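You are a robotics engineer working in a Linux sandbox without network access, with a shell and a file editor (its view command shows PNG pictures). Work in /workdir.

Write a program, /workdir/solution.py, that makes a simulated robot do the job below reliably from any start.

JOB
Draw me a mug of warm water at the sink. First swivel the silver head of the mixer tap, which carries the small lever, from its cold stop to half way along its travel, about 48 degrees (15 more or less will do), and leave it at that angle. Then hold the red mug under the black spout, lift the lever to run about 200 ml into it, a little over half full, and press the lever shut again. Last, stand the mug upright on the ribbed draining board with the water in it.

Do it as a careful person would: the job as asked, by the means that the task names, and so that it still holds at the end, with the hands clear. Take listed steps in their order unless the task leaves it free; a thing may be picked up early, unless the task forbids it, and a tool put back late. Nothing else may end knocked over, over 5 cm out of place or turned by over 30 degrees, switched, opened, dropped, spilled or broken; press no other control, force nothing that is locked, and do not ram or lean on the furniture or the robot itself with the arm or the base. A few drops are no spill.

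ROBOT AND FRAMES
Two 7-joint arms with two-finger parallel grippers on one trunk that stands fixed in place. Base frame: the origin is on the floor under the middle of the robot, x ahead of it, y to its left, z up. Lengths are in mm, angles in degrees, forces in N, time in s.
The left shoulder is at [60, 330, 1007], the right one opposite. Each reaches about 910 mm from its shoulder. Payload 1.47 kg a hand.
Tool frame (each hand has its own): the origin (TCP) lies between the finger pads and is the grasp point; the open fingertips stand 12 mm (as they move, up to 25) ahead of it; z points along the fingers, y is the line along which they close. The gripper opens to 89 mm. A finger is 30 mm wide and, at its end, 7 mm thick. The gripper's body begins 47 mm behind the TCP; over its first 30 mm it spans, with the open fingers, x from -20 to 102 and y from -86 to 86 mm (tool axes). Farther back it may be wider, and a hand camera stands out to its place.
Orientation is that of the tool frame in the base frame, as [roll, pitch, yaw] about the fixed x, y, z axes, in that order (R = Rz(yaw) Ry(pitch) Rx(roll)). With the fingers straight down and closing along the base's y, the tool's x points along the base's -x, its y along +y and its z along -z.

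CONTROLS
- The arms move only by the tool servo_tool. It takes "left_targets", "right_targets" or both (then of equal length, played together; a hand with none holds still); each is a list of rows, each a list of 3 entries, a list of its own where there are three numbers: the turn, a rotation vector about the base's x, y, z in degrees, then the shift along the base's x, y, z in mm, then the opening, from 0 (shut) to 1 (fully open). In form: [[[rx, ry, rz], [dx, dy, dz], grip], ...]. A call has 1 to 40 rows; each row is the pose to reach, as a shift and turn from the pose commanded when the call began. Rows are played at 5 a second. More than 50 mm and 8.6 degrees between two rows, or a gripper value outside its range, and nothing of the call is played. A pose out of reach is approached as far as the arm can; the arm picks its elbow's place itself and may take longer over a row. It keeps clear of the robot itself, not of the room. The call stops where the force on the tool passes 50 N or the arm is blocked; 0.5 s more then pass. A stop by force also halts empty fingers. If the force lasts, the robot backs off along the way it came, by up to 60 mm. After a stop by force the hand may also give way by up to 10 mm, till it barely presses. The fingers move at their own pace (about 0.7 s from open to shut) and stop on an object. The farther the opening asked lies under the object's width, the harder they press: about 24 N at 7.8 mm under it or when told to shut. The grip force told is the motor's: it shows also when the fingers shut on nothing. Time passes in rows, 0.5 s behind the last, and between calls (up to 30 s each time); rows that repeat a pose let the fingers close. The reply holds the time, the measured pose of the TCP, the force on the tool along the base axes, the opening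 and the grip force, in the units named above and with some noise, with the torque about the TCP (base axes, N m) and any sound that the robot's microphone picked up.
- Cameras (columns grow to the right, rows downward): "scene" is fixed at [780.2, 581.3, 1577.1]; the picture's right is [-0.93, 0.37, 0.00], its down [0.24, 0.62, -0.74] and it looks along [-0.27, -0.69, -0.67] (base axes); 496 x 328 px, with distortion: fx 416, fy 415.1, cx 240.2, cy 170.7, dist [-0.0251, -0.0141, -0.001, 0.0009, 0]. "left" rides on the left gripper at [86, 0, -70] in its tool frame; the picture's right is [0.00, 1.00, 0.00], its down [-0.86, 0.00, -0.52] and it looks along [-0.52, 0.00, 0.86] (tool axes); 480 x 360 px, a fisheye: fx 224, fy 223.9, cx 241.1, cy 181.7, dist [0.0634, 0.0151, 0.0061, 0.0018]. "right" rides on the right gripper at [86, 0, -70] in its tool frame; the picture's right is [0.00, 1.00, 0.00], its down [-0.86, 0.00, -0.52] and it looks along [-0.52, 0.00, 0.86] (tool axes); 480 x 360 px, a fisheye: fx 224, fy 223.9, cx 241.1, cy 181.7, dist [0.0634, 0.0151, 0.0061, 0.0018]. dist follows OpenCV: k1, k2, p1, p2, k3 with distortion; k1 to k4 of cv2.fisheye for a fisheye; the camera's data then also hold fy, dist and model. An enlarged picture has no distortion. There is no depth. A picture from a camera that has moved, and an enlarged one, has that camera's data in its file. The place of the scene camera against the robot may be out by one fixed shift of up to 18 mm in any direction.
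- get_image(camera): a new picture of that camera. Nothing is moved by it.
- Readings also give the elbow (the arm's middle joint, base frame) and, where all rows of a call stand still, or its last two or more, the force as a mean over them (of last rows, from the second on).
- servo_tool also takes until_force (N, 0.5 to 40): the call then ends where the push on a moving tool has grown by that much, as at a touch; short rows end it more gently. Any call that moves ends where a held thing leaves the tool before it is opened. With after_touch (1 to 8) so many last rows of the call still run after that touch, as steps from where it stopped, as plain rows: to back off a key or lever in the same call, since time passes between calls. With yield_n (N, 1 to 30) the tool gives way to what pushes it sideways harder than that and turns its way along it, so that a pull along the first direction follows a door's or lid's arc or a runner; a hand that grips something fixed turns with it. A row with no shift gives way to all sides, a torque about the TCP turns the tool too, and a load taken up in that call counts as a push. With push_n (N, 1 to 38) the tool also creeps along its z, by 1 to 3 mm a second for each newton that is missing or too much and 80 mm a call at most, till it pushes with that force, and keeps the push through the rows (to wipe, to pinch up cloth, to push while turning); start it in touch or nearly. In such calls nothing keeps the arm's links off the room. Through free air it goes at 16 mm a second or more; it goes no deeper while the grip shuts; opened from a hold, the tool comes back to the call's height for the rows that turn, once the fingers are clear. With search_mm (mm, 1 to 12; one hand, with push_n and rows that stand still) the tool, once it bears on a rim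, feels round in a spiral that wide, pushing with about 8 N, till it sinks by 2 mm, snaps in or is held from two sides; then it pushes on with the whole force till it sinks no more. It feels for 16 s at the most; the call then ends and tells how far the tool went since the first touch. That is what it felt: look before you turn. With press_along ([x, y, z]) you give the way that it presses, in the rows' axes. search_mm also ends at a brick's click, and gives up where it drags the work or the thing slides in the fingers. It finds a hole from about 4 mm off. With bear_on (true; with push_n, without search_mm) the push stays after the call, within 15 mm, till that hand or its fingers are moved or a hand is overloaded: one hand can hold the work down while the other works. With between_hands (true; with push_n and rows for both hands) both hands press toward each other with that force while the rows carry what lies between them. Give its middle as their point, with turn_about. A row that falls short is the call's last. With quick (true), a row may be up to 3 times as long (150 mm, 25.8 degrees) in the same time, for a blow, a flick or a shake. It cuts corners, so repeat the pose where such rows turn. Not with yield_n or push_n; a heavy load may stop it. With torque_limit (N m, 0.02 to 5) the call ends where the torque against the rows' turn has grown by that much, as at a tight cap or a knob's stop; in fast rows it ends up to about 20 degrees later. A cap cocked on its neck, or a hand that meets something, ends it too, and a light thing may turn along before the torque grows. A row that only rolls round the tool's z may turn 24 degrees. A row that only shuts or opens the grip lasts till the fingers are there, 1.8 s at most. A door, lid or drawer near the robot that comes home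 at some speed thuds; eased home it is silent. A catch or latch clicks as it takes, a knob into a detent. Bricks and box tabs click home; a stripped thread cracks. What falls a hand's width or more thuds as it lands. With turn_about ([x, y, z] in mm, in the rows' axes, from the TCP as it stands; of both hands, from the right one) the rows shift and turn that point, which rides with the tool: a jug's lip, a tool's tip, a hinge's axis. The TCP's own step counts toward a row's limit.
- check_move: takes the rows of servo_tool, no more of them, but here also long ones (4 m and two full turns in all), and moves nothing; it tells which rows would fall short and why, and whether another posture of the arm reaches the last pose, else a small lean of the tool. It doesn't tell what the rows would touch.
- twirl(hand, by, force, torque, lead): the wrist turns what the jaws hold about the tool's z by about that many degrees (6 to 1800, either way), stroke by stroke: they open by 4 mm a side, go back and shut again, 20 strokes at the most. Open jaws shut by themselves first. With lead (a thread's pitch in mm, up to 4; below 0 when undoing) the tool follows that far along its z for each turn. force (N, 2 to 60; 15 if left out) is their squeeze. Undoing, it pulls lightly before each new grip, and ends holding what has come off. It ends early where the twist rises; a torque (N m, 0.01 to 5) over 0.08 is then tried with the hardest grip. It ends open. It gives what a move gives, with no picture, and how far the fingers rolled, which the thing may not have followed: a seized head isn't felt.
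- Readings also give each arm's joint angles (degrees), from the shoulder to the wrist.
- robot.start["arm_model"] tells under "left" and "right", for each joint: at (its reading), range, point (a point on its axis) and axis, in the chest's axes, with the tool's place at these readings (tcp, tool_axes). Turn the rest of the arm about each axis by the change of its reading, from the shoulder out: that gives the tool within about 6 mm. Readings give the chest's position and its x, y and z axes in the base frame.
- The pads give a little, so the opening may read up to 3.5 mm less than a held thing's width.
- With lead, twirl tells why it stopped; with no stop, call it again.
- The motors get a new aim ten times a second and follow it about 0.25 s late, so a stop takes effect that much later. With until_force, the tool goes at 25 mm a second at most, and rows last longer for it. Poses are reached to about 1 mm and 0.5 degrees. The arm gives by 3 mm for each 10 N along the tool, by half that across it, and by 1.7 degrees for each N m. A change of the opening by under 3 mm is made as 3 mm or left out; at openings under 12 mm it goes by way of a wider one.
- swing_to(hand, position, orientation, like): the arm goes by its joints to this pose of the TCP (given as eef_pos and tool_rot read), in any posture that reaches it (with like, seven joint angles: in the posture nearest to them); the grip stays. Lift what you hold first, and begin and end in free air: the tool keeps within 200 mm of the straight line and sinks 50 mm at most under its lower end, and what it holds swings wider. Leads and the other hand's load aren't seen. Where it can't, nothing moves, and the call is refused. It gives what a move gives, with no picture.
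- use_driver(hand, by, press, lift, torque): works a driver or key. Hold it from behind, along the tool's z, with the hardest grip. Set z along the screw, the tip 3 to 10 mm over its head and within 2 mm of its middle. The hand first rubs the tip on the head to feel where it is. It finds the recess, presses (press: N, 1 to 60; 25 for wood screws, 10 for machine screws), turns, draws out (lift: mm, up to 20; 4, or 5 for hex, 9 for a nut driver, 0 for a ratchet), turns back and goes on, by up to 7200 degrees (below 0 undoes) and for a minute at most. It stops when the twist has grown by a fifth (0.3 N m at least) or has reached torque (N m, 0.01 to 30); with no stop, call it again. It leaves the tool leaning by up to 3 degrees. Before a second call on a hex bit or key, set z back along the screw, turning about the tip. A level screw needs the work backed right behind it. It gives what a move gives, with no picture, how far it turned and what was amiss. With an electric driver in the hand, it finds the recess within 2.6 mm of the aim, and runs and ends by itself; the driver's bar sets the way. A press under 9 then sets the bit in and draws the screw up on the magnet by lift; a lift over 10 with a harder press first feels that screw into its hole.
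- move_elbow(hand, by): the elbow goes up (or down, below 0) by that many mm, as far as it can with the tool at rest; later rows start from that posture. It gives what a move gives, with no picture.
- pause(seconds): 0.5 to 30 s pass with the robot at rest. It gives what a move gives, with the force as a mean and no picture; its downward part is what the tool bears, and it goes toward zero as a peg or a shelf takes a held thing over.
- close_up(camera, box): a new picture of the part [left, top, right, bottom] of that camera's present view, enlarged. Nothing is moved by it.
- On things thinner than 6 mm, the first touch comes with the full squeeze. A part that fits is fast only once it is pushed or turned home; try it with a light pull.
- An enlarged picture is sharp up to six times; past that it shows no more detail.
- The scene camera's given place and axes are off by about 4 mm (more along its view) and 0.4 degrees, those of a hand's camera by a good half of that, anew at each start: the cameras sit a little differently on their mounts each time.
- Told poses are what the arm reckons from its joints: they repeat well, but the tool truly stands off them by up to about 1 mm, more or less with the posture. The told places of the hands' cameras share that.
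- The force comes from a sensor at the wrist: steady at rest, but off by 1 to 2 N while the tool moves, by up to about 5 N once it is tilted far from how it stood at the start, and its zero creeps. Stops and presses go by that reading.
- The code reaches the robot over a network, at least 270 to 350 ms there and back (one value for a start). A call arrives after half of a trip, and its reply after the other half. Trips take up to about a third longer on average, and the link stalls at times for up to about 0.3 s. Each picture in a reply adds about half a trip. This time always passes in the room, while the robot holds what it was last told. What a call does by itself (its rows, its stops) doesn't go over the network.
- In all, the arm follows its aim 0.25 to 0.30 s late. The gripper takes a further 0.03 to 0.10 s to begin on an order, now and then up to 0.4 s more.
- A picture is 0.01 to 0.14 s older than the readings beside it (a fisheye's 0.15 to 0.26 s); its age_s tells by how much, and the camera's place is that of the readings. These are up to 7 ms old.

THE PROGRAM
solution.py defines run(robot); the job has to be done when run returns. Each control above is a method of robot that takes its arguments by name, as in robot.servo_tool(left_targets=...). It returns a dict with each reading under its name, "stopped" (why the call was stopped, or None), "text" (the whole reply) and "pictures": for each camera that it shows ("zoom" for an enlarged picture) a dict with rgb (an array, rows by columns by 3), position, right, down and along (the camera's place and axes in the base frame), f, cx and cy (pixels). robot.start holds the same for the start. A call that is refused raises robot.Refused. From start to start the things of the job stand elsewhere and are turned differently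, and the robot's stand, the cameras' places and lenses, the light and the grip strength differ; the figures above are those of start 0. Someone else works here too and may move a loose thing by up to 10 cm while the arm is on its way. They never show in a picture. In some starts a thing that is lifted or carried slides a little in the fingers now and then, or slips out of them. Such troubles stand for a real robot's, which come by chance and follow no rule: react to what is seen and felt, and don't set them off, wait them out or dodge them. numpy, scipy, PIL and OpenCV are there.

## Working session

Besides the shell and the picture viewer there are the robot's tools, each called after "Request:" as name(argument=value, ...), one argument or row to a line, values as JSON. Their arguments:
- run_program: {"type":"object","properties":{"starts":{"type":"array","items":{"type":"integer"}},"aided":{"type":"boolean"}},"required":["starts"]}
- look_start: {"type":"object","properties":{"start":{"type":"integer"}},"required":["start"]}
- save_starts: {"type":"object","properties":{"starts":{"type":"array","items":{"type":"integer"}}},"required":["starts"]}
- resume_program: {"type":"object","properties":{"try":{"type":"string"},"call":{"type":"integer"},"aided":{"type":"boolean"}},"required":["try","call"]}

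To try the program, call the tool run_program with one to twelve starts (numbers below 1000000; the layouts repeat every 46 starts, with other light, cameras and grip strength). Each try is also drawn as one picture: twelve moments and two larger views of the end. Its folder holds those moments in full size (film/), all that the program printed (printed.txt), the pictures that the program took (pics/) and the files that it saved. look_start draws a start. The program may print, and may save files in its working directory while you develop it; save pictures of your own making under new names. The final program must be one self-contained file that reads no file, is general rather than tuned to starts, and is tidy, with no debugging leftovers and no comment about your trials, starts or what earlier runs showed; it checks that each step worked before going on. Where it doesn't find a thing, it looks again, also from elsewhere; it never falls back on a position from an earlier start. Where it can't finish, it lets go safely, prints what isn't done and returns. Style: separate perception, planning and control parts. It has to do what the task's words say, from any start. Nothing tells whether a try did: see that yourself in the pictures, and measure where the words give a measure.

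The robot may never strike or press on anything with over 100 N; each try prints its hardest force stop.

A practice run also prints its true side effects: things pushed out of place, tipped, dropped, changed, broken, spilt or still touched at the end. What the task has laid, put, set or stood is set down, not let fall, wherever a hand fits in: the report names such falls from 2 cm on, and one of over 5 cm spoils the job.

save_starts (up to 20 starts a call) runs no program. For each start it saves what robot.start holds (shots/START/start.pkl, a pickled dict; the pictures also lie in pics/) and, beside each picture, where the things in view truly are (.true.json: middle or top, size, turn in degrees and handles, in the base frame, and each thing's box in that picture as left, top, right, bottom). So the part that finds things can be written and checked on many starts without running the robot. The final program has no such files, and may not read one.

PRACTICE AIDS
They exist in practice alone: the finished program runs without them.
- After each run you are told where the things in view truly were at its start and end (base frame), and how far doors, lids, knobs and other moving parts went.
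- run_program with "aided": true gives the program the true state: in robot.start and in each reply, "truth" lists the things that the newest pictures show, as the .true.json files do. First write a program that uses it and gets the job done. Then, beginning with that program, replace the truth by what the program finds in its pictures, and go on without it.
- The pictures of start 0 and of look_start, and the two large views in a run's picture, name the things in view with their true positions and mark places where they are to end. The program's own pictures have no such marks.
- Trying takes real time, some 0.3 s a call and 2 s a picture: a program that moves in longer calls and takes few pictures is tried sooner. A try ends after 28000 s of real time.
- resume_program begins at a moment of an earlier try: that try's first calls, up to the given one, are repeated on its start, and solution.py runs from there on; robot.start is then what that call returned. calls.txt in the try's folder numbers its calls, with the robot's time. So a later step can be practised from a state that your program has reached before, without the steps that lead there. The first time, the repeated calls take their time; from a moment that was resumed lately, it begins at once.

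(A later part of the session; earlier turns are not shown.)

```bash
cd /workdir; cat dev/src/c_percept.py
```

```text
# ======================================================================================
# Perception
# ======================================================================================

class View:
    """A picture from a hand camera, whole (fisheye) or enlarged (pinhole)."""

    def __init__(self, picture, tool, mount_error):
        self.tool = tool
        self.told_position = np.array(picture["position"], float)
        self.correct(mount_error)
        self.axes = np.array([picture[name] for name in ("right", "down", "along")], float)
        self.focal = np.array([picture["f"], picture.get("fy", picture["f"])], float)
        self.centre = np.array([picture["cx"], picture["cy"]], float)
        self.fisheye = picture["dist"] if picture.get("model") == "fisheye" else None
        rgb = cv2.GaussianBlur(np.asarray(picture["rgb"], np.float32), (0, 0), 0.8)
        red, green, blue = np.moveaxis(rgb, -1, 0)
        self.size = np.array(red.shape[::-1])
        self.shade = rgb.mean(axis=2) / 128.0
        self.redness = (red - np.maximum(green, blue)) / (red + 25.0)
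        self.greenness = (green - blue) / (green + 25.0)

    def correct(self, mount_error):
        self.position = self.told_position + self.tool.axes @ mount_error

    def project(self, points):
        x, y, z = np.moveaxis((points - self.position) @ self.axes.T, -1, 0)
        off_axis = np.hypot(x, y) + 1e-9
        angle = np.minimum(np.arctan2(off_axis, z), 1.5)
        if self.fisheye is None:
            radius = np.tan(angle)
        else:
            radius = angle * np.polyval([*self.fisheye[::-1], 1.0], angle ** 2)
        return np.stack([x, y], axis=-1) * (radius / off_axis)[..., None] * self.focal + self.centre

    def sample(self, image, points):
        """What the image shows at these points in the room; NaN outside the picture."""
        column, row = np.moveaxis(self.project(points), -1, 0)
        return map_coordinates(image, [row, column], order=1, cval=np.nan)

    def across(self, points, tangents):
        """Unit vectors square to both the tangents and the lines of sight."""
        return unit(np.cross(tangents, points - self.position))


def fit_edges(views, outline, guess, channel, least_step, reaches):
    """Adjusts a model's parameters till its outline lies on edges in the pictures.

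    outline(parameters, view) gives points on the edges, and the directions in which the
    channel rises across them. Returns the parameters and the share of the visible outline
    that has found its edge.
    """
    parameters = np.array(guess, float)
    for reach in reaches:
        offsets = np.linspace(-reach, reach, 41)
        matches, visible = [], 0
        for view in views:
            points, rising = outline(parameters, view)
            probes = points[:, None] + offsets[:, None] * rising[:, None]
            image = getattr(view, channel)
            steps = (view.sample(image, probes + 0.6 * rising[:, None])
                     - view.sample(image, probes - 0.6 * rising[:, None]))
            inside = ~np.isnan(steps).any(axis=1)
            steps = np.nan_to_num(steps)
            found = inside & (steps.max(axis=1) > least_step)
            edges = probes[np.arange(len(points)), steps.argmax(axis=1)]
            sight = unit(edges - view.position)
            normals = unit(rising - sight * np.sum(rising * sight, axis=1, keepdims=True))
            matches.append((view, found, normals[found]))
            visible += inside.sum()

        def misses(trial):
            """How far each point lies off its edge, in mm at a distance of 200 mm."""
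            return np.concatenate([
                200.0 * np.sum(unit(outline(trial, view)[0][found] - view.position) * normals, axis=1)
                for view, found, normals in matches])

        if sum(found.sum() for _, found, _ in matches) < 5 * len(parameters):
            return parameters, 0.0
        parameters = least_squares(misses, parameters, loss="cauchy", f_scale=max(0.5, reach / 5)).x
    return parameters, float(np.sum(np.abs(misses(parameters)) < 1.2) / visible)


def measure_mount_error(view):
    """How far the camera sits off its told place (tool axes), from where its open fingers show.

    Gives None where the background is too dark to tell.
    """
    edges = [((10.2, 44.4, 10.9), (-10.0, 44.4, 10.9), (0.0, -0.7, 0.7), 8),
             ((-14.0, 44.4, 5.9), (-14.0, 44.4, -16.0), (-0.5, -0.85, 0.0), 7),
             ((15.2, 52.1, 6.9), (15.2, 52.1, -3.1), (0.4, 0.9, 0.0), 4),
             ((15.2, 46.4, 10.9), (15.2, 50.1, 10.9), (0.7, 0.0, 0.7), 3)]
    points = np.vstack([np.linspace(start, end, count) for start, end, _, count in edges])
    outward = np.vstack([np.tile(direction, (count, 1)) for _, _, direction, count in edges])
    points, outward = (np.vstack([finger, finger * (1, -1, 1)]) for finger in (points, outward))
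    tool = view.tool

    def outline(error, _view):
        origin = tool.position + view.position - view.told_position
        return origin + (points - error) @ tool.axes.T, outward @ tool.axes.T

    error, support = fit_edges([view], outline, np.zeros(3), "shade", 0.04, (7.0, 4.0, 2.0, 1.5))
    return error if support > 0.87 and np.linalg.norm(error) < 10.0 else None


def spout_outline(tap, view):
    """Both flanks of the black tube, and its two ends, where it enters the chrome."""
    middle = tap.tube()
    side = view.across(middle, np.gradient(middle, axis=0))
    points = [middle + tap.TUBE_RADIUS * side, middle - tap.TUBE_RADIUS * side]
    rising = [side, -side]
    for end in (tap.column + tap.TUBE_FOOT * UP, tap.outlet + (tap.TUBE_END - tap.OUTLET) * UP):
        spokes = heading(azimuth_of(view.position - end) + np.linspace(-50.0, 50.0, 11))
        points.append(end + tap.TUBE_RADIUS * spokes)
        rising.append(np.tile(-UP, (len(spokes), 1)))
    return np.vstack(points), np.vstack(rising)


def refine_tap(views, tap, reaches):
    def shifted(parameters):
        return replace(tap, column=parameters[:3], spout_azimuth=parameters[3])

    parameters, support = fit_edges(views, lambda trial, view: spout_outline(shifted(trial), view),
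                                    [*tap.column, tap.spout_azimuth], "shade", 0.04, reaches)
    return shifted(parameters) if support > 0.5 else None


def search_tap(views):
    """Finds the black arch of the spout, anywhere in front of the robot, or gives None."""
    disc = cv2.getStructuringElement(cv2.MORPH_ELLIPSE, (33, 33))
    dark_lines = [cv2.morphologyEx(np.log(view.shade + 0.15), cv2.MORPH_BLACKHAT, disc) for view in views]
    dark_lines = [cv2.GaussianBlur(np.minimum(image, 0.7), (0, 0), 2.0) for image in dark_lines]
    columns = grid(np.arange(600, 1050, 12.0), np.arange(-300, 250, 12.0), np.arange(850, 1010, 14.0))
    columns = columns.reshape(-1, 3)
    best_score, best = -1.0, None
    for swivel in (-12.0, -6.0, 0.0, 6.0, 12.0):
        tap = Tap(np.zeros(3), 0.0, Tap.SPOUT_AT_REST + swivel)
        points = columns[:, None] + tap.tube()[::4]
        scores = sum(np.nan_to_num(view.sample(image, points)).mean(axis=1)
                     for view, image in zip(views, dark_lines))
        if scores.max() > best_score:
            best_score, best = scores.max(), replace(tap, column=columns[scores.argmax()])
    return refine_tap(views, best, (14.0, 8.0, 5.0, 3.0))


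def rib_yaw(view, tap):
    """The sink's yaw, from the way the ribs of its draining board run; None if none show."""
    yaws = np.arange(-20.0, 20.1, 0.25)
    back, left = np.moveaxis(grid(np.arange(-110.0, 30.0, 2.0), np.arange(90.0, 270.0, 5.0)), -1, 0)
    contrasts = []
    for yaw in yaws:
        patch = view.sample(view.shade, replace(tap, yaw=yaw).at(back, left, tap.WORKTOP))
        contrasts.append(np.abs(np.nan_to_num(np.diff(patch, axis=0)).mean(axis=1)).std())
    if max(contrasts) < 2.0 * np.median(contrasts):
        return None
    return float(yaws[np.argmax(contrasts)])


def head_angle(view, tap):
    """How far the head stands from its cold stop, read off the streaks along its shiny lever."""
    angles = np.arange(-6.0, 101.0, 1.0)
    lengths = np.arange(30.0, tap.LEVER_LENGTH - 2, 1.5)
    widths = np.arange(-tap.LEVER_RADIUS - 1.0, tap.LEVER_RADIUS + 1.1, 0.5)
    scores = []
    for angle in angles:
        direction = tap.lever_direction(angle)
        middle = tap.lever_pivot + np.outer(lengths, direction)
        side = view.across(middle, direction)
        patch = view.sample(view.shade, middle[:, None] + widths[:, None] * side[:, None])
        crosswise = np.abs(np.diff(patch, axis=1)).mean(axis=1)[1:]
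        lengthwise = np.abs(np.diff(patch, axis=0)).mean(axis=1)
        scores.append(np.nan_to_num(np.percentile(crosswise - lengthwise / 3.0, 25)))
    scores = np.array(scores)
    best = angles[scores.argmax()]
    if scores.max() < 1.4 * max(scores[np.abs(angles - best) > 12.0].max(), 0.005):
        return None
    peak = (np.abs(angles - best) <= 8.0) * np.maximum(scores - scores.max() / 2, 0.0)
    return float(np.average(angles, weights=peak))


def refine_mug(view, mug, may_lean=False):
    """Fits the rim of a mug that is roughly known; gives None if it isn't there."""
    sideways = mug.spokes(4)[:2]
    freedoms = 5 if may_lean else 3

    def shifted(parameters):
        change = np.r_[parameters, np.zeros(5 - freedoms)]
        return replace(mug, rim=mug.rim + change[:3], axis=unit(mug.axis + change[3:] @ sideways / 40.0))

    def outline(parameters, _view):
        trial = shifted(parameters)
        spokes = trial.spokes(60)
        return trial.rim + trial.LINING_RADIUS * spokes, spokes

    parameters, support = fit_edges([view], outline, np.zeros(freedoms), "redness", 0.03, (8.0, 4.0, 2.5, 2.0))
    return shifted(parameters) if support > 0.55 else None


def red_patch(view, tap):
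    """The middle of the biggest red patch on the sink unit or beside it, or None."""
    back, left = np.moveaxis(grid(np.arange(-520.0, -10.0, 2.0), np.arange(-430.0, 470.0, 2.0)), -1, 0)
    points = tap.at(back, left, tap.WORKTOP + 60.0)
    red = (view.sample(view.redness, points) > 0.36) & (view.sample(view.greenness, points) < 0.3)
    red = cv2.morphologyEx(red.astype(np.uint8), cv2.MORPH_OPEN, np.ones((3, 3)))
    count, labels, stats, _ = cv2.connectedComponentsWithStats(red)
    if count < 2 or stats[1:, cv2.CC_STAT_AREA].max() < 30:
        return None
    return points[labels == 1 + stats[1:, cv2.CC_STAT_AREA].argmax()].mean(axis=0)


def search_mug(view, near, level):
    """Finds the rim of a mug that stands upright at this level near a point, or gives None."""
    steps = np.arange(-130.0, 130.0, 2.0)
    rims = grid(near[0] + steps, near[1] + steps, [level + Mug.HEIGHT]).reshape(-1, 3)
    spokes = heading(np.arange(0.0, 360.0, 15.0))
    red = np.clip(view.redness, 0.0, 0.4)
    ring = np.max([view.sample(red, rims[:, None] + radius * spokes) for radius in (38.0, 39.5, 41.0)], axis=0)
    lining = view.sample(red, rims[:, None] + 33.0 * spokes)
    scores = np.clip(np.nan_to_num(ring - lining), -0.15, 0.15).mean(axis=1)
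    return refine_mug(view, Mug(rims[scores.argmax()], UP))


def handle_azimuth(view, mug):
    """The way the handle points, in a view from above; None if it doesn't show."""
    azimuths = np.arange(0.0, 360.0, 3.0)
    bow = [(52.0, -14.0), (58.0, -15.0), (64.0, -19.0), (69.0, -26.0), (72.0, -36.0)]
    points = np.stack([mug.rim + out * heading(azimuths) + up * UP for out, up in bow], axis=1)
    red = np.nan_to_num(view.sample(np.clip(view.redness, 0.2, 0.5), points), nan=0.2).mean(axis=1)
    scores = red - np.maximum(np.roll(red, 7), np.roll(red, -7))
    if scores.max() < 0.1:
        return None
    near = np.abs(wrap(azimuths - azimuths[scores.argmax()])) <= 15.0
    return azimuth_of((near * np.maximum(scores, 0.0)) @ heading(azimuths))


def is_free(view, foot, radius):
    """Whether the worktop shows, with no cloth or sponge on it, within this radius of a point."""
    points = foot + np.linspace(0.0, radius, 8)[:, None, None] * heading(np.arange(0.0, 360.0, 15.0))
    return bool(np.mean(view.sample(view.greenness, points) < 0.33) > 0.99)
```

```bash
cd /workdir; cat dev/src/d_plan.py dev/src/e_control.py
```

```text
# ======================================================================================
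# Planning
# ======================================================================================

WARM = 48.0                 # the head's angle from its cold stop
WATER = 200.0               # ml
SHOULDERS = {"left": np.array([60.0, 330.0, 0.0]), "right": np.array([60.0, -330.0, 0.0])}


def station(position, azimuth, dip, posture):
    """A pose in free air, with the joint angles in which the arm is to take it."""
    return Pose(np.array(position, float), tool_axes(azimuth, dip)), posture


RIGHT_REST = station((370, -290, 1300), 8, 90, (8, -14, 0, 73, 0, 121, 0))
LEFT_REST = station((480, 500, 1250), 20, 60, (-20, -22, 0, 103, 0, 68, 0))
TAP_LOOKOUTS = (
    (station((540, 300, 1250), -25, 28, (25, -35, -18, 130, 20, 25, -40)),
     station((500, 100, 1230), 0, 20, (8, -31, 20, 130, -54, 25, 70))),
    (station((470, 200, 1340), -15, 15, (18, -38, 0, 123, -8, 20, 10)),
     station((500, 0, 1300), -10, 30, (25, -16, 12, 107, -50, 38, 60))))


def bearing(side, point):
    """The azimuth of a point from a shoulder."""
    return azimuth_of(point - SHOULDERS[side])


def reach(side, point):
    return float(np.linalg.norm((point - SHOULDERS[side])[:2]))


def beside_tap(tap):
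    """Over the board, clear of the spout, with a slanting view of the head."""
    return station(tap.at(-185.0, 165.0, 135.0), tap.yaw, 27, (0, -10, 25, 120, -75, 28, 88))


def way_to_head(tap):
    """From beside the tap to just before the head, passing the nozzle at a distance."""
    axes = tool_axes(tap.yaw, 27)
    return Pose(tap.at(-140.0, 55.0, 95.0), axes), Pose(tap.at(-75.0, 12.0, 32.0), axes)


def head_swivel(tap, angle):
    """The grip on the head, and then the poses that take it from this angle to warm.

    The fingers start rolled a little toward cold, which keeps the hand off the spout all along.
    """
    roll = np.clip(angle - 18.0, -18.0, 30.0)
    level = Pose(tap.head, tool_axes(tap.yaw, 27)).backed(19.0)
    return [level.turned(tap.head_axis, roll + share * (WARM + 0.5 - angle), tap.head)
            for share in np.linspace(0.0, 1.0, 9)]


def lever_grip(tap, head_angle, lift):
    """The fingers point the same way at any lift; they only roll to keep flat on the lever."""
    lever = tap.lever_direction(head_angle, lift)
    along = tool_axes(tap.yaw - 5.0, 25)[:, 2]
    closing = unit(np.cross(along, lever))
    axes = np.column_stack([np.cross(closing, along), closing, along])
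    return Pose(tap.lever_pivot + 64.0 * lever, axes).backed(12.0)


def board_lookouts(tap):
    for back, left, up in ((-390.0, 185.0, 254.0), (-370.0, 60.0, 330.0), (-340.0, 290.0, 290.0)):
        position = tap.at(back, left, up)
        swing = -bearing("left", position)
        yield station(position, tap.yaw, 75, (swing, -10, 0, 100, 0, 80, swing))


def standing_places(tap):
    """Spots on the ribs of the draining board, those that suit the right arm first."""
    spots = [(back, left) for back in (-340.0, -365.0) for left in np.arange(120.0, 256.0, 15.0)]

    def awkwardness(spot):
        return abs(reach("right", tap.at(*spot, 0.0)) - 620.0) + abs(spot[0] + 340.0)

    return [tap.at(*spot, tap.WORKTOP) for spot in sorted(spots, key=awkwardness)]


def suits_side_grip(mug):
    """The right hand needs the mug at arm's length, with the handle pointing away from it."""
    return (530.0 < reach("right", mug.rim) < 720.0 and 35.0 < bearing("right", mug.rim) < 65.0
            and abs(wrap(mug.handle - bearing("right", mug.rim))) < 35.0)


def top_grip_azimuth(mug, twist):
    """For a grip from above that misses the handle and leaves the wrist room for this twist."""
    def strain(option):
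        offset, half_turn = option
        roll = wrap(mug.handle + half_turn + offset - bearing("left", mug.rim))
        return max(abs(roll), abs(roll + twist)) + 0.5 * abs(offset)

    options = [(offset, half_turn) for offset in (-30, -15, 0, 15, 30) for half_turn in (0, 180)]
    return mug.handle + sum(min(options, key=strain))


def top_grip(rim, azimuth):
    return Pose(rim - 22.0 * UP, tool_axes(azimuth, 90))


def side_grip(rim):
    return Pose(rim - 30.0 * UP, tool_axes(bearing("right", rim), 22)).backed(6.0)


def side_stations(rim):
    """The two stations by which the right arm unfolds from its rest to just above the mug."""
    swing = bearing("right", rim)
    above = side_grip(rim).backed(60.0).shifted(90.0 * UP)
    return (station(SHOULDERS["right"] + 500.0 * heading(swing) + 1200.0 * UP, swing, 70,
                    (swing, -8, 0, 94, 0, 74, 0)),
            (above, (swing, -5, 0, 150, 0, -34, 0)))


def carrying(rim, hold):
    """The right hand's pose that has the mug's rim at this point; hold is the rim in tool axes."""
    axes = tool_axes(bearing("right", rim), 22)
    return Pose(rim - axes @ hold, axes)


def way_to_spout(tap):
    """Places of the rim: high enough to pass over the sponge, then beside and under the outlet."""
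    ahead = heading(bearing("right", tap.outlet))
    under = tap.outlet - 20.0 * UP - 7.0 * ahead
    beside = under - 12.0 * ahead + 85.0 * np.cross(UP, ahead)
    return np.r_[beside[:2], tap.worktop + Mug.HEIGHT + 45.0], beside, under


# ======================================================================================
# Control
# ======================================================================================

class Failed(Exception):
    """A step of the job can't be done."""


class MugLost(Exception):
    """The mug is no longer in the fingers."""


class Hand:
    """One arm, with its gripper and its camera."""
    FULL_GAP = 89.0
    ROW_TIME = 0.2
    MM_PER_DEGREE = 5.8     # so that a step that is short enough also turns little enough

    def __init__(self, robot, side):
        self.robot, self.side = robot, side
        self.reply = robot.start
        self.aim = self.pose
        self.opening = min(self.gap, self.FULL_GAP)
        self.mount_error = None

    def call(self, control, **arguments):
        try:
            return getattr(self.robot, control)(**arguments)
        except self.robot.Refused as refusal:
            raise Failed(f"the {self.side} arm's {control} was refused: {refusal}") from None

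    @property
    def pose(self):
        axes = Rotation.from_euler("xyz", self.reply[f"{self.side}_tool_rot"], degrees=True).as_matrix()
        return Pose(np.array(self.reply[f"{self.side}_eef_pos"], float), axes)

    @property
    def gap(self):
        return self.reply[f"{self.side}_finger_gap"]

    def check_arrival(self):
        off = np.linalg.norm(self.pose.position - self.aim.position)
        askew = np.linalg.norm(turn_between(self.pose.axes, self.aim.axes))
        if self.reply["stopped"] or off > 10.0 or askew > 6.0:
            self.aim = self.pose
            raise Failed(f"the {self.side} hand didn't get there ({self.reply['stopped'] or 'it fell short'})")

    def swing(self, pose, posture):
        orientation = Rotation.from_matrix(pose.axes).as_euler("xyz", degrees=True)
        self.reply = self.call("swing_to", hand=self.side, position=pose.position.tolist(),
                               orientation=orientation.tolist(), like=[float(joint) for joint in posture])
        self.aim = pose
        self.check_arrival()

    def play(self, poses, openings, **options):
        """One row for each pose. Tells whether the rows were stopped."""
        rows = [[turn_between(self.aim.axes, pose.axes).tolist(), (pose.position - self.aim.position).tolist(),
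                 float(opening) / self.FULL_GAP] for pose, opening in zip(poses, openings)]
        self.reply = self.call("servo_tool", **{f"{self.side}_targets": rows}, **options)
        self.aim = self.pose if self.reply["stopped"] else poses[-1]
        return bool(self.reply["stopped"])

    def steps_along(self, poses, step):
        """Poses at most a step apart through these poses, easing in and out."""
        corners = [self.aim, *poses]
        lengths = [max(np.linalg.norm(after.position - before.position), 1e-3,
                       self.MM_PER_DEGREE * np.linalg.norm(turn_between(before.axes, after.axes)))
                   for before, after in zip(corners, corners[1:])]
        count = int(np.ceil(sum(lengths) / step)) + 2
        pace = np.minimum(np.minimum(np.arange(1, count + 1), np.arange(count, 0, -1)), 3)
        progress = np.interp(np.cumsum(pace) / pace.sum() * sum(lengths),
                             np.r_[0.0, np.cumsum(lengths)], np.arange(len(corners)))
        legs = np.minimum(progress.astype(int), len(poses) - 1)
        return [corners[leg].toward(corners[leg + 1], done - leg) for leg, done in zip(legs, progress)]

    def move(self, *poses, step=45.0, opening=None, delay=0.0):
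        self.opening = self.opening if opening is None else opening
        steps = [self.aim] * round(delay / self.ROW_TIME) + self.steps_along(poses, step)
        for first in range(0, len(steps), 40):
            self.play(steps[first:first + 40], [self.opening] * 40)
            self.check_arrival()

    def feel_toward(self, pose, force, step=5.0):
        """Moves slowly, and tells whether it met something on the way."""
        count = int(np.clip(np.ceil(np.linalg.norm(pose.position - self.aim.position) / step), 1, 40))
        steps = [self.aim.toward(pose, (index + 1) / count) for index in range(count)]
        touched = self.play(steps, [self.opening] * count, until_force=force)
        if not touched:
            self.check_arrival()
        return touched

    def grip(self, *openings):
        """Takes the fingers through these openings, and gives the gap that they end at."""
        self.opening = openings[-1]
        if self.play([self.aim] * len(openings), openings):
            self.play([self.aim], [self.opening])
        return self.gap

    def weigh(self, seconds=0.5):
        """The downward force on the tool, up to an offset that holds while the tool is at rest."""
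        self.reply = self.call("pause", seconds=seconds)
        return -self.reply[f"{self.side}_mean force"][2]

    def view_of(self, picture):
        return View(picture, self.pose, np.zeros(3) if self.mount_error is None else self.mount_error)

    def look(self):
        """A picture. The first that shows the open fingers well also sets the camera's true place."""
        picture = self.call("get_image", camera=self.side)["pictures"][self.side]
        if self.mount_error is None and self.gap > self.FULL_GAP - 0.6:
            self.mount_error = measure_mount_error(self.view_of(picture))
        return self.view_of(picture)

    def enlarge(self, view, point, radius):
        """A close-up of what lies within this radius of a point in the present view."""
        half = view.focal[0] * np.arctan2(radius, np.linalg.norm(point - view.position))
        half = np.clip(half, 30.0, view.size.min() / 2)
        middle = np.clip(view.project(point), half, view.size - half)
        box = [int(edge) for edge in (*(middle - half), *(middle + half))]
        return self.view_of(self.call("close_up", camera=self.side, box=box)["pictures"]["zoom"])
```

```bash
cd /workdir; cat dev/src/f_job.py dev/src/tail_dev.py
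```

```text
# ======================================================================================
# The job
# ======================================================================================

class Job:
    NEWTONS_PER_ML = 0.00981
    SHUTTING_LAG = 1.9      # seconds of flow between the last weighing and the shut tap

    def __init__(self, robot):
        self.left, self.right = Hand(robot, "left"), Hand(robot, "right")
        self.tap = None
        self.head_angle = None
        self.place = None   # the free spot of the board where the mug is to stand
        self.hold = None    # the mug's rim in the right hand's axes, while that hand has it
        self.water = 0.0
        self.to_do = ["swivel the head to warm", "run the water into the mug", "stand the mug on the board"]

    def do(self):
        self.right.swing(*RIGHT_REST)
        self.find_tap()
        self.set_head()
        self.to_do.pop(0)
        self.take_mug()
        self.carry_to_spout()
        self.draw_water()
        self.to_do.pop(0)
        self.stand_mug()
        self.to_do.pop(0)

    # ---- the tap

    def find_tap(self):
        """Finds the tap from afar, then measures it from close by. Ends before its head."""
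        left, views = self.left, []
        for lookouts in TAP_LOOKOUTS:
            for lookout in lookouts:
                left.swing(*lookout)
                views.append(left.look())
            tap = search_tap(views)
            if tap:
                break
        else:
            raise Failed("the tap wasn't found")
        left.move(beside_tap(tap)[0], opening=left.FULL_GAP)
        whole = left.look()
        close = left.enlarge(whole, tap.at(10.0, -10.0, 45.0), 75.0)
        yaw = rib_yaw(whole, tap) or rib_yaw(views[-1], tap)
        if yaw is None:
            raise Failed("the ribs of the draining board weren't found")
        left.move(*way_to_head(tap), opening=64.0)
        front = left.look()
        views += [whole, close, front]
        if left.mount_error is not None:
            for view in views:
                view.correct(left.mount_error)
        self.tap = refine_tap(views, replace(tap, yaw=yaw), (5.0, 3.0, 2.0))
        if self.tap is None:
            raise Failed("the tap looks different from close by")
        self.head_angle = head_angle(close, self.tap)
        print(f"Tap's head at {self.tap.head.round(1)}, yaw {yaw}, angle {self.head_angle}", left.mount_error)

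    def read_head(self):
        """Looks at the lever from beside the tap, and if need be from nearer. Ends beside the tap."""
        left, tap = self.left, self.tap
        passing, _ = way_to_head(tap)
        beside, _ = beside_tap(tap)
        left.move(passing, beside)
        for pose in (beside, passing, beside.shifted(70.0 * heading(tap.yaw + 90.0))):
            if pose is not beside:
                left.move(pose)
            angle = head_angle(left.enlarge(left.look(), tap.at(-9.0, 0.0, 45.0), 75.0), tap)
            if angle is not None:
                return angle
        raise Failed("the tap's lever can't be made out")

    def set_head(self):
        left, tap = self.left, self.tap
        _, before = way_to_head(tap)
        for attempt in range(4):
            if attempt or self.head_angle is None:
                self.head_angle = self.read_head()
                print(f"The head stands at {self.head_angle:.0f} degrees.")
                if abs(self.head_angle - WARM) < 7.0:
                    return
                left.move(*way_to_head(tap), opening=64.0)
            grip, *swivel = head_swivel(tap, self.head_angle)
            left.move(grip.backed(30.0), step=30.0)
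            if not left.feel_toward(grip, 8.0):
                gap = left.grip(*(tap.HEAD_WIDTH + np.array([10.0, 6.5, 3.0, -0.5, -4.0, -10.0])))
                if abs(gap - tap.HEAD_WIDTH) < 4.0:
                    left.move(*swivel, step=25.0)
                left.grip(62.0)
            left.move(left.aim.backed(33.0), before, step=35.0)
        raise Failed("the head didn't come to stand at warm")

    # ---- the mug

    def spot_mug(self, hand, view=None):
        """The upright mug as this hand's camera sees it from where it is, or None."""
        view = view or hand.look()
        patch = red_patch(view, self.tap)
        if patch is None:
            return None
        close = hand.enlarge(view, patch, 115.0)
        mug = search_mug(close, patch, self.tap.worktop)
        if mug is None or abs(mug.rim[2] - Mug.HEIGHT - self.tap.worktop) > 15.0:
            return None
        return replace(mug, handle=handle_azimuth(close, mug))

    def survey_board(self):
        """Finds the mug and a free spot for it, from above."""
        for lookout in board_lookouts(self.tap):
            self.left.swing(*lookout)
            view = self.left.look()
            mug = self.spot_mug(self.left, view)
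            free = [place for place in standing_places(self.tap) if is_free(view, place, 70.0)]
            if mug and mug.handle is not None and free:
                self.place = free[0]
                print("mug", mug, "place", self.place)
                return mug
        raise Failed("the mug, or a free spot for it, wasn't found")

    def close_in(self, hand, mug, grip_at, distance):
        """Brings the open fingers round the mug. Tells whether it then stands between them."""
        for _ in range(3):
            hand.move(grip_at(mug.rim).backed(distance), opening=hand.FULL_GAP)
            seen = self.spot_mug(hand)
            if seen is None or np.linalg.norm((seen.rim - mug.rim)[:2]) > 15.0:
                return False
            mug = replace(mug, rim=np.r_[seen.rim[:2], self.tap.worktop + Mug.HEIGHT])
            grip = grip_at(mug.rim)
            hand.move(grip.backed(distance - 12.0))
            touched = hand.feel_toward(grip, 5.0)
            seen = refine_mug(hand.look(), mug)
            print("close in", hand.side, mug.rim, touched, seen)
            if not touched and seen and np.linalg.norm((seen.rim - mug.rim)[:2]) < 6.0:
                return True
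            hand.move(hand.aim.backed(distance), step=25.0)
        return False

    @staticmethod
    def has_mug(hand):
        return abs(hand.gap - 2 * Mug.RADIUS) < 5.0

    def present_mug(self, mug):
        """The left hand stands the mug on the free spot, with its handle away from the right arm."""
        left = self.left
        goal = self.place + Mug.HEIGHT * UP
        twist = wrap(bearing("right", goal) - mug.handle)
        azimuth = top_grip_azimuth(mug, twist)
        if self.close_in(left, mug, lambda rim: top_grip(rim, azimuth), 67.0):
            left.grip(0.0)
            if self.has_mug(left):
                start, lift = left.aim, 14.0 * UP
                left.move(start.shifted(lift), step=8.0)
                end = top_grip(goal, azimuth + twist)
                left.move(*(Pose(start.toward(end, share).position + lift, tool_axes(azimuth + share * twist, 90))
                            for share in np.linspace(0.0, 1.0, 5)[1:]), step=40.0)
                left.feel_toward(end.shifted(-8.0 * UP), 4.0, step=3.0)
            left.grip(left.FULL_GAP)
            left.move(left.aim.backed(80.0), step=25.0)

    def grip_from_side(self, mug):
        """The right hand takes the mug, or goes back to its rest. Tells which."""
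        right = self.right
        midway, above = side_stations(mug.rim)
        right.swing(*midway)
        right.swing(*above)
        for _ in range(3):
            mug = self.spot_mug(right)
            if mug is None or mug.handle is None or not suits_side_grip(mug):
                break
            if self.close_in(right, mug, side_grip, 70.0):
                right.grip(0.0)
                if self.has_mug(right):
                    self.hold = right.pose.axes.T @ (mug.rim - right.pose.position)
                    return True
                right.grip(right.FULL_GAP)
                right.move(right.aim.backed(70.0), step=25.0)
            right.move(above[0])
        right.swing(*midway)
        right.swing(*RIGHT_REST)
        return False

    def take_mug(self):
        for _ in range(8):
            mug = self.survey_board()
            if not suits_side_grip(mug):
                self.present_mug(mug)
                continue
            self.left.swing(*LEFT_REST)
            if self.grip_from_side(mug):
                return
        raise Failed("the mug couldn't be picked up")

    def check_hold(self):
        """Sees how the mug sits in the right hand now."""
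        right = self.right
        pose = right.pose
        mug = refine_mug(right.look(), Mug(pose.position + pose.axes @ self.hold, UP), may_lean=True)
        print("hold", right.gap, mug and (pose.axes.T @ (mug.rim - pose.position), mug.lean))
        if not self.has_mug(right) or mug is None:
            raise Failed("the mug has left the fingers")
        self.hold = pose.axes.T @ (mug.rim - pose.position)

    def carry(self, *rims):
        self.right.move(*(carrying(rim, self.hold) for rim in rims), step=24.0)
        self.check_hold()

    def carry_to_spout(self):
        high, beside, under = way_to_spout(self.tap)
        pose = self.right.pose
        self.carry(np.r_[(pose.position + pose.axes @ self.hold)[:2], high[2]])
        self.carry(high, beside)
        self.carry(under)

    def stand_mug(self):
        right = self.right
        high, beside, _ = way_to_spout(self.tap)
        rim = self.place + Mug.HEIGHT * UP
        self.carry(beside)
        self.carry(high, np.r_[rim[:2], high[2]], rim + 12.0 * UP)
        if not right.feel_toward(carrying(rim - 10.0 * UP, self.hold), 4.0, step=2.5):
            raise Failed("the mug met no board to stand on")
        right.grip(right.FULL_GAP)
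        self.hold = None
        midway, above = side_stations(rim)
        right.move(right.aim.backed(70.0), above[0], step=25.0)
        mug = self.spot_mug(right)
        if mug is None or np.linalg.norm(mug.rim - rim) > 25.0:
            raise Failed("the mug doesn't stand where it was set down")
        right.swing(*midway)

    # ---- the water

    def work_lever(self, lift, delay=0.0):
        self.left.move(lever_grip(self.tap, self.head_angle, lift), step=20.0, delay=delay)

    def run_water(self, empty):
        """Lifts the lever, and presses it shut as the water in the mug comes up to the measure."""
        lift, delay, readings = 12.0, 0.0, []
        try:
            self.work_lever(lift)
            for _ in range(30):
                self.water = (self.right.weigh() - empty) / self.NEWTONS_PER_ML
                readings.append((self.right.reply["time"], self.water))
                print("water", readings[-1])
                if not self.has_mug(self.right) or not -30.0 < self.water < WATER:
                    break
                if len(readings) < 2:
                    continue
                flow = np.polyfit(*np.transpose(readings[-4:]), 1)[0]
                if flow < 8.0:
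                    if lift > 20.0:
                        raise Failed("no water reaches the mug")
                    lift, readings = lift + 2.5, []
                    self.work_lever(lift)
                    continue
                time_left = (WATER - self.water) / flow - self.SHUTTING_LAG
                if time_left < 2.0:
                    delay = max(time_left, 0.0)
                    break
        finally:
            self.work_lever(-5.0, delay)
        self.water = (self.right.weigh(1.0) - empty) / self.NEWTONS_PER_ML

    def draw_water(self):
        left, right, tap = self.left, self.right, self.tap
        passing, _ = way_to_head(tap)
        grip = lever_grip(tap, self.head_angle, 0.0)
        before = grip.backed(45.0).shifted(6.0 * heading(tap.yaw + 90.0))
        left.swing(*beside_tap(tap))
        left.move(passing.shifted(25.0 * UP), before, opening=36.0)
        try:
            if left.feel_toward(grip, 8.0) or not 5.0 < left.grip(0.0) < 15.0:
                raise Failed("the fingers missed the lever")
            self.check_hold()
            self.run_water(right.weigh(1.0))
            print(f"{self.water:.0f} ml have run into the mug.")
        finally:
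            left.grip(36.0)
            left.move(before, passing.shifted(25.0 * UP), beside_tap(tap)[0])
            left.swing(*LEFT_REST)
        first = right.weigh()
        print("after", right.weigh(1.0) - first)


def run(robot):
    job = Job(robot)
    try:
        job.do()
    except Failed as failure:
        print(f"Stopped: {failure}. Not done: {'; '.join(job.to_do)}.")cat: dev/src/tail_dev.py: No such file or directory
```

```bash
cd /workdir/dev; cat tail_dev.py tp.py views.py mont.py lib.py; ls ../runs ../runs/009*; ls ../shots | head -60
```

```text
import pickle,traceback
class Spy:
    def __init__(s,robot):
        s.r=robot; s.start=robot.start; s.Refused=robot.Refused; s.last=dict(robot.start); s.views=[]; s.n=0
        s.T={t['name']:t for t in robot.start.get('truth',[])}
    def __getattr__(s,name):
        def f(**k):
            r=getattr(s.r,name)(**k); s.n+=1
            now={t['name']:t for t in r.get('truth',[])}; s.T.update(now)
            if 'left_eef_pos' in r and name not in('get_image','close_up'):
                s.last=r; hs=[h for h in('left','right') if h+'_targets' in k or k.get('hand')==h] or ['right']
                for h in hs: print('  #%d %s %s t%.1f'%(s.n,name[:5],h[0],r['time']),r[h+'_eef_pos'],'F',r.get(h+'_mean force',r[h+'_force']),'gap',r[h+'_finger_gap'],'q',np.round(r[h+'_joint angles']).astype(int).tolist(),r['stopped'] or '',' '.join(l for l in r['text'].split('\n') if 'sound' in l.lower() or 'hear' in l.lower()))
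            else:
                cam=k['camera'] if name=='get_image' else 'zoom'; c=dict(r['pictures'][cam]); rgb=c.pop('rgb')
                s.views.append(('%d%s'%(s.n,k['camera'][0]+('z' if cam=='zoom' else '')),c,cv2.imencode('.png',rgb[:,:,::-1])[1],dict(s.T),{a:b for a,b in s.last.items() if a not in('pictures','text','truth','arm_model')}))
                m=now.get('mug')
                if cam!='zoom': print('  #%d pic %s'%(s.n,cam),{n[4:9]:now[n].get('now') for n in now if n.startswith('tap')},m and ('mug',(np.array(m['centre'])-19*heading(float(m['yaw']))).round(0)[:2].tolist(),m['foot_top_z'],m['yaw'],m['tilt']))
            return r
        return f
_run=run
def run(robot):
    np.set_printoptions(suppress=True,precision=1); spy=Spy(robot)
    try: _run(spy)
    except Exception: traceback.print_exc(); print(traceback.format_exc())
    pickle.dump(spy.views,open('views.pkl','wb'))
import importlib.util,sys,glob,time
src=''.join(open(f).read() for f in sorted(glob.glob('/workdir/dev/src/*.py')))
open('/workdir/dev/sol_build.py','w').write(src)
from sol_build import *
import sol_build as S
from views import views
from mont import mont
np.set_printoptions(suppress=True,linewidth=200,precision=2)
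def draw(c,pts,col=(0,255,0),s=2):
    im=cv2.resize(c['rgb'][:,:,::-1],None,fx=s,fy=s,interpolation=cv2.INTER_CUBIC)
    for u,v in raw(c).project(pts): cv2.circle(im,(int((u+.5)*s),int((v+.5)*s)),1,col,-1)
    return im

def raw(c): return View(c,Pose(np.zeros(3),np.eye(3)),np.zeros(3))
def side_of(c,last): return min(('left','right'),key=lambda h:np.linalg.norm(np.array(last[h+'_eef_pos'])-c['position']))
def mk(c,last,E=None):
    h=side_of(c,last)
    return View(c,Pose(np.array(last[h+'_eef_pos']),Rotation.from_euler('xyz',last[h+'_tool_rot'],degrees=True).as_matrix()),E[h] if E else np.zeros(3))
def true_mug(T):
    m=T['mug']; M=np.array(m['centre'])-19*heading(float(m['yaw'])); M[2]=m['foot_top_z'][1]; return M,m['yaw']
import pickle,cv2,numpy as np,sys,glob
from mont import mont
def views(run):
    out=[]
    for label,c,png,T,last in pickle.load(open(f'/workdir/runs/{run}/views.pkl','rb')):
        c=dict(c); c['rgb']=cv2.imdecode(png,1)[:,:,::-1].copy(); out.append((label,c,T,last))
    return out
if __name__=='__main__':
    cols,cell=int(sys.argv[1]),int(sys.argv[2]); runs=sys.argv[3].split(','); labels=sys.argv[4:]
    ims=[];names=[]
    for r in runs:
      for g in sorted(glob.glob('/workdir/runs/'+r+'*')):
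        g=g.split('/')[-1]; V=views(g)
        for l in labels:
            for v in V:
                if v[0]==l: ims.append(v[1]['rgb'][:,:,::-1]); names.append(g[4:].replace('start','')+' '+l)
    mont(ims,names,'/workdir/view/a.png',cols,cell)
import sys,cv2,numpy as np,os
def mont(ims,names,out,cols=4,cell=480):
    cs=[]
    for im,n in zip(ims,names):
        s=cell/max(im.shape[:2]); im=cv2.resize(im,None,fx=s,fy=s,interpolation=cv2.INTER_AREA if s<1 else cv2.INTER_CUBIC)
        cs.append((im,n))
    H=max(c.shape[0] for c,_ in cs); o=[]
    for im,n in cs:
        c=np.zeros((H,cell,3),np.uint8); c[:im.shape[0],:im.shape[1]]=im[:H,:cell]; cv2.putText(c,n,(5,18),0,0.55,(0,255,255),2); o.append(c)
    while len(o)%cols: o.append(o[0]*0)
    cv2.imwrite(out,np.vstack([np.hstack(o[i:i+cols]) for i in range(0,len(o),cols)]))
if __name__=='__main__':
    cols,cell=int(sys.argv[1]),int(sys.argv[2]); fs=sys.argv[3:]
    mont([cv2.imread(f) for f in fs],[os.path.basename(f)[:-4] for f in fs],'/workdir/view/a.png',cols,cell)
import json,pickle,numpy as np,cv2
from scipy.spatial.transform import Rotation as Rot
def load(i): return pickle.load(open(f'/workdir/shots/{i}/start.pkl','rb'))
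def truth(i):
    T={}
    for c in ['scene','left','right']:
        for t in json.load(open(f'/workdir/shots/{i}/pics/000_{c}.true.json'))['things']:
            T.setdefault(t['name'],t)
    return T
def rv(v): return Rot.from_rotvec(v).as_matrix()
def tool_R(az,tilt,roll=0):
    a,t=np.radians([az,tilt])
    z=np.array([np.cos(a)*np.cos(t),np.sin(a)*np.cos(t),-np.sin(t)])
    y=np.array([-np.sin(a),np.cos(a),0]); x=np.cross(y,z)
    return np.c_[x,y,z]@rv([0,0,np.radians(roll)])
class Arm:
    def __init__(s,st,hand):
        m=st['arm_model'][hand]; c=np.array(st['chest position'])
        s.at=np.array(m['at']); s.rng=np.array(m['range']); s.p=np.array(m['point'])+c
        s.ax=np.array(m['axis']); s.ax/=np.linalg.norm(s.ax,axis=1)[:,None]
        s.tcp=np.array(m['tcp'])+c; s.R=np.array(m['tool_axes']).T
    def fk(s,q):
        R=np.eye(3);t=np.zeros(3);P=[];A=[]
        for i in range(7):
            p=R@s.p[i]+t; a=R@s.ax[i]; P.append(p);A.append(a)
            th=np.radians(q[i]-s.at[i]); K=np.array([[0,-a[2],a[1]],[a[2],0,-a[0]],[-a[1],a[0],0]])
            Q=np.eye(3)+np.sin(th)*K+(1-np.cos(th))*K@K
            R=Q@R; t=Q@(t-p)+p
        return R@s.tcp+t,R@s.R,np.array(P),np.array(A)
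    def ik(s,p,R,q0,n=80,margin=3):
        q=np.array(q0,float)
        for k in range(n):
            t,Rt,P,A=s.fk(q)
            e=np.r_[(p-t)/200,Rot.from_matrix(R@Rt.T).as_rotvec()]
            if np.linalg.norm(e)<1e-3: return q,0
            J=np.vstack([np.cross(A,t-P).T/200,A.T])
            dq=J.T@np.linalg.solve(J@J.T+0.003*np.eye(6),e)
            dq*=min(1,0.3/np.abs(dq).max())
            q=np.clip(q+np.degrees(dq),s.rng[:,0]+margin,s.rng[:,1]-margin)
        return q,np.linalg.norm(e)*200
def cam_from_json(fn):
    c=json.load(open(fn)); c['rgb']=cv2.imread(fn.replace('.json','.png'))[:,:,::-1].copy(); return c
def project(c,P):
    P=np.atleast_2d(P).astype(float)-np.array(c['position'])
    x,y,z=P@np.array(c['right']),P@np.array(c['down']),P@np.array(c['along'])
    m=c.get('model'); f=c['f']; fy=c.get('fy',f)
    if m=='fisheye':
        r=np.hypot(x,y)+1e-9; th=np.arctan2(r,z); k=c['dist']
        d=th*(1+k[0]*th**2+k[1]*th**4+k[2]*th**6+k[3]*th**8); u,v=x/r*d,y/r*d
    else:
        u,v=x/z,y/z
        if m=='radial':
            k1,k2,p1,p2,k3=c['dist']; r2=u*u+v*v; g=1+k1*r2+k2*r2**2+k3*r2**3
            u,v=u*g+2*p1*u*v+p2*(r2+2*u*u),v*g+p1*(r2+2*v*v)+2*p2*u*v
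    return np.c_[f*u+c['cx'],fy*v+c['cy']]
def ray(c,uv):
    uv=np.atleast_2d(uv).astype(float); f=c['f']; fy=c.get('fy',f); m=c.get('model')
    u,v=(uv[:,0]-c['cx'])/f,(uv[:,1]-c['cy'])/fy
    if m=='fisheye':
        d=np.hypot(u,v)+1e-12; th=d.copy(); k=c['dist']
        for _ in range(12): th=d/(1+k[0]*th**2+k[1]*th**4+k[2]*th**6+k[3]*th**8)
        D=np.c_[u/d*np.sin(th),v/d*np.sin(th),np.cos(th)]
    else:
        if m=='radial':
            p=cv2.undistortPoints(np.c_[u,v][:,None],np.eye(3),np.array(c['dist'],float))[:,0]; u,v=p.T
        D=np.c_[u,v,np.ones_like(u)]
    D=D@np.array([c['right'],c['down'],c['along']]); return D/np.linalg.norm(D,axis=1)[:,None]
def tri(obs):
    A=np.zeros((3,3));b=np.zeros(3)
    for c,uv in obs:
        d=ray(c,uv)[0]; M=np.eye(3)-np.outer(d,d); A+=M;b+=M@np.array(c['position'])
    p=np.linalg.solve(A,b); return p,[float(np.linalg.norm(project(c,p)[0]-uv)) for c,uv in obs]
../runs:
002_start1
005_start0
006_start0
007_start0
008_start0
009_start0

../runs/009_start0:
calls.txt
film
film.png
pics
printed.txt
solution.py
views.pkl
0
1
10
11
12
13
14
15
16
17
18
19
2
20
21
22
23
24
25
26
27
28
29
3
30
31
32
33
34
35
36
37
38
39
4
40
41
42
43
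44
45
5
6
7
8
9
```

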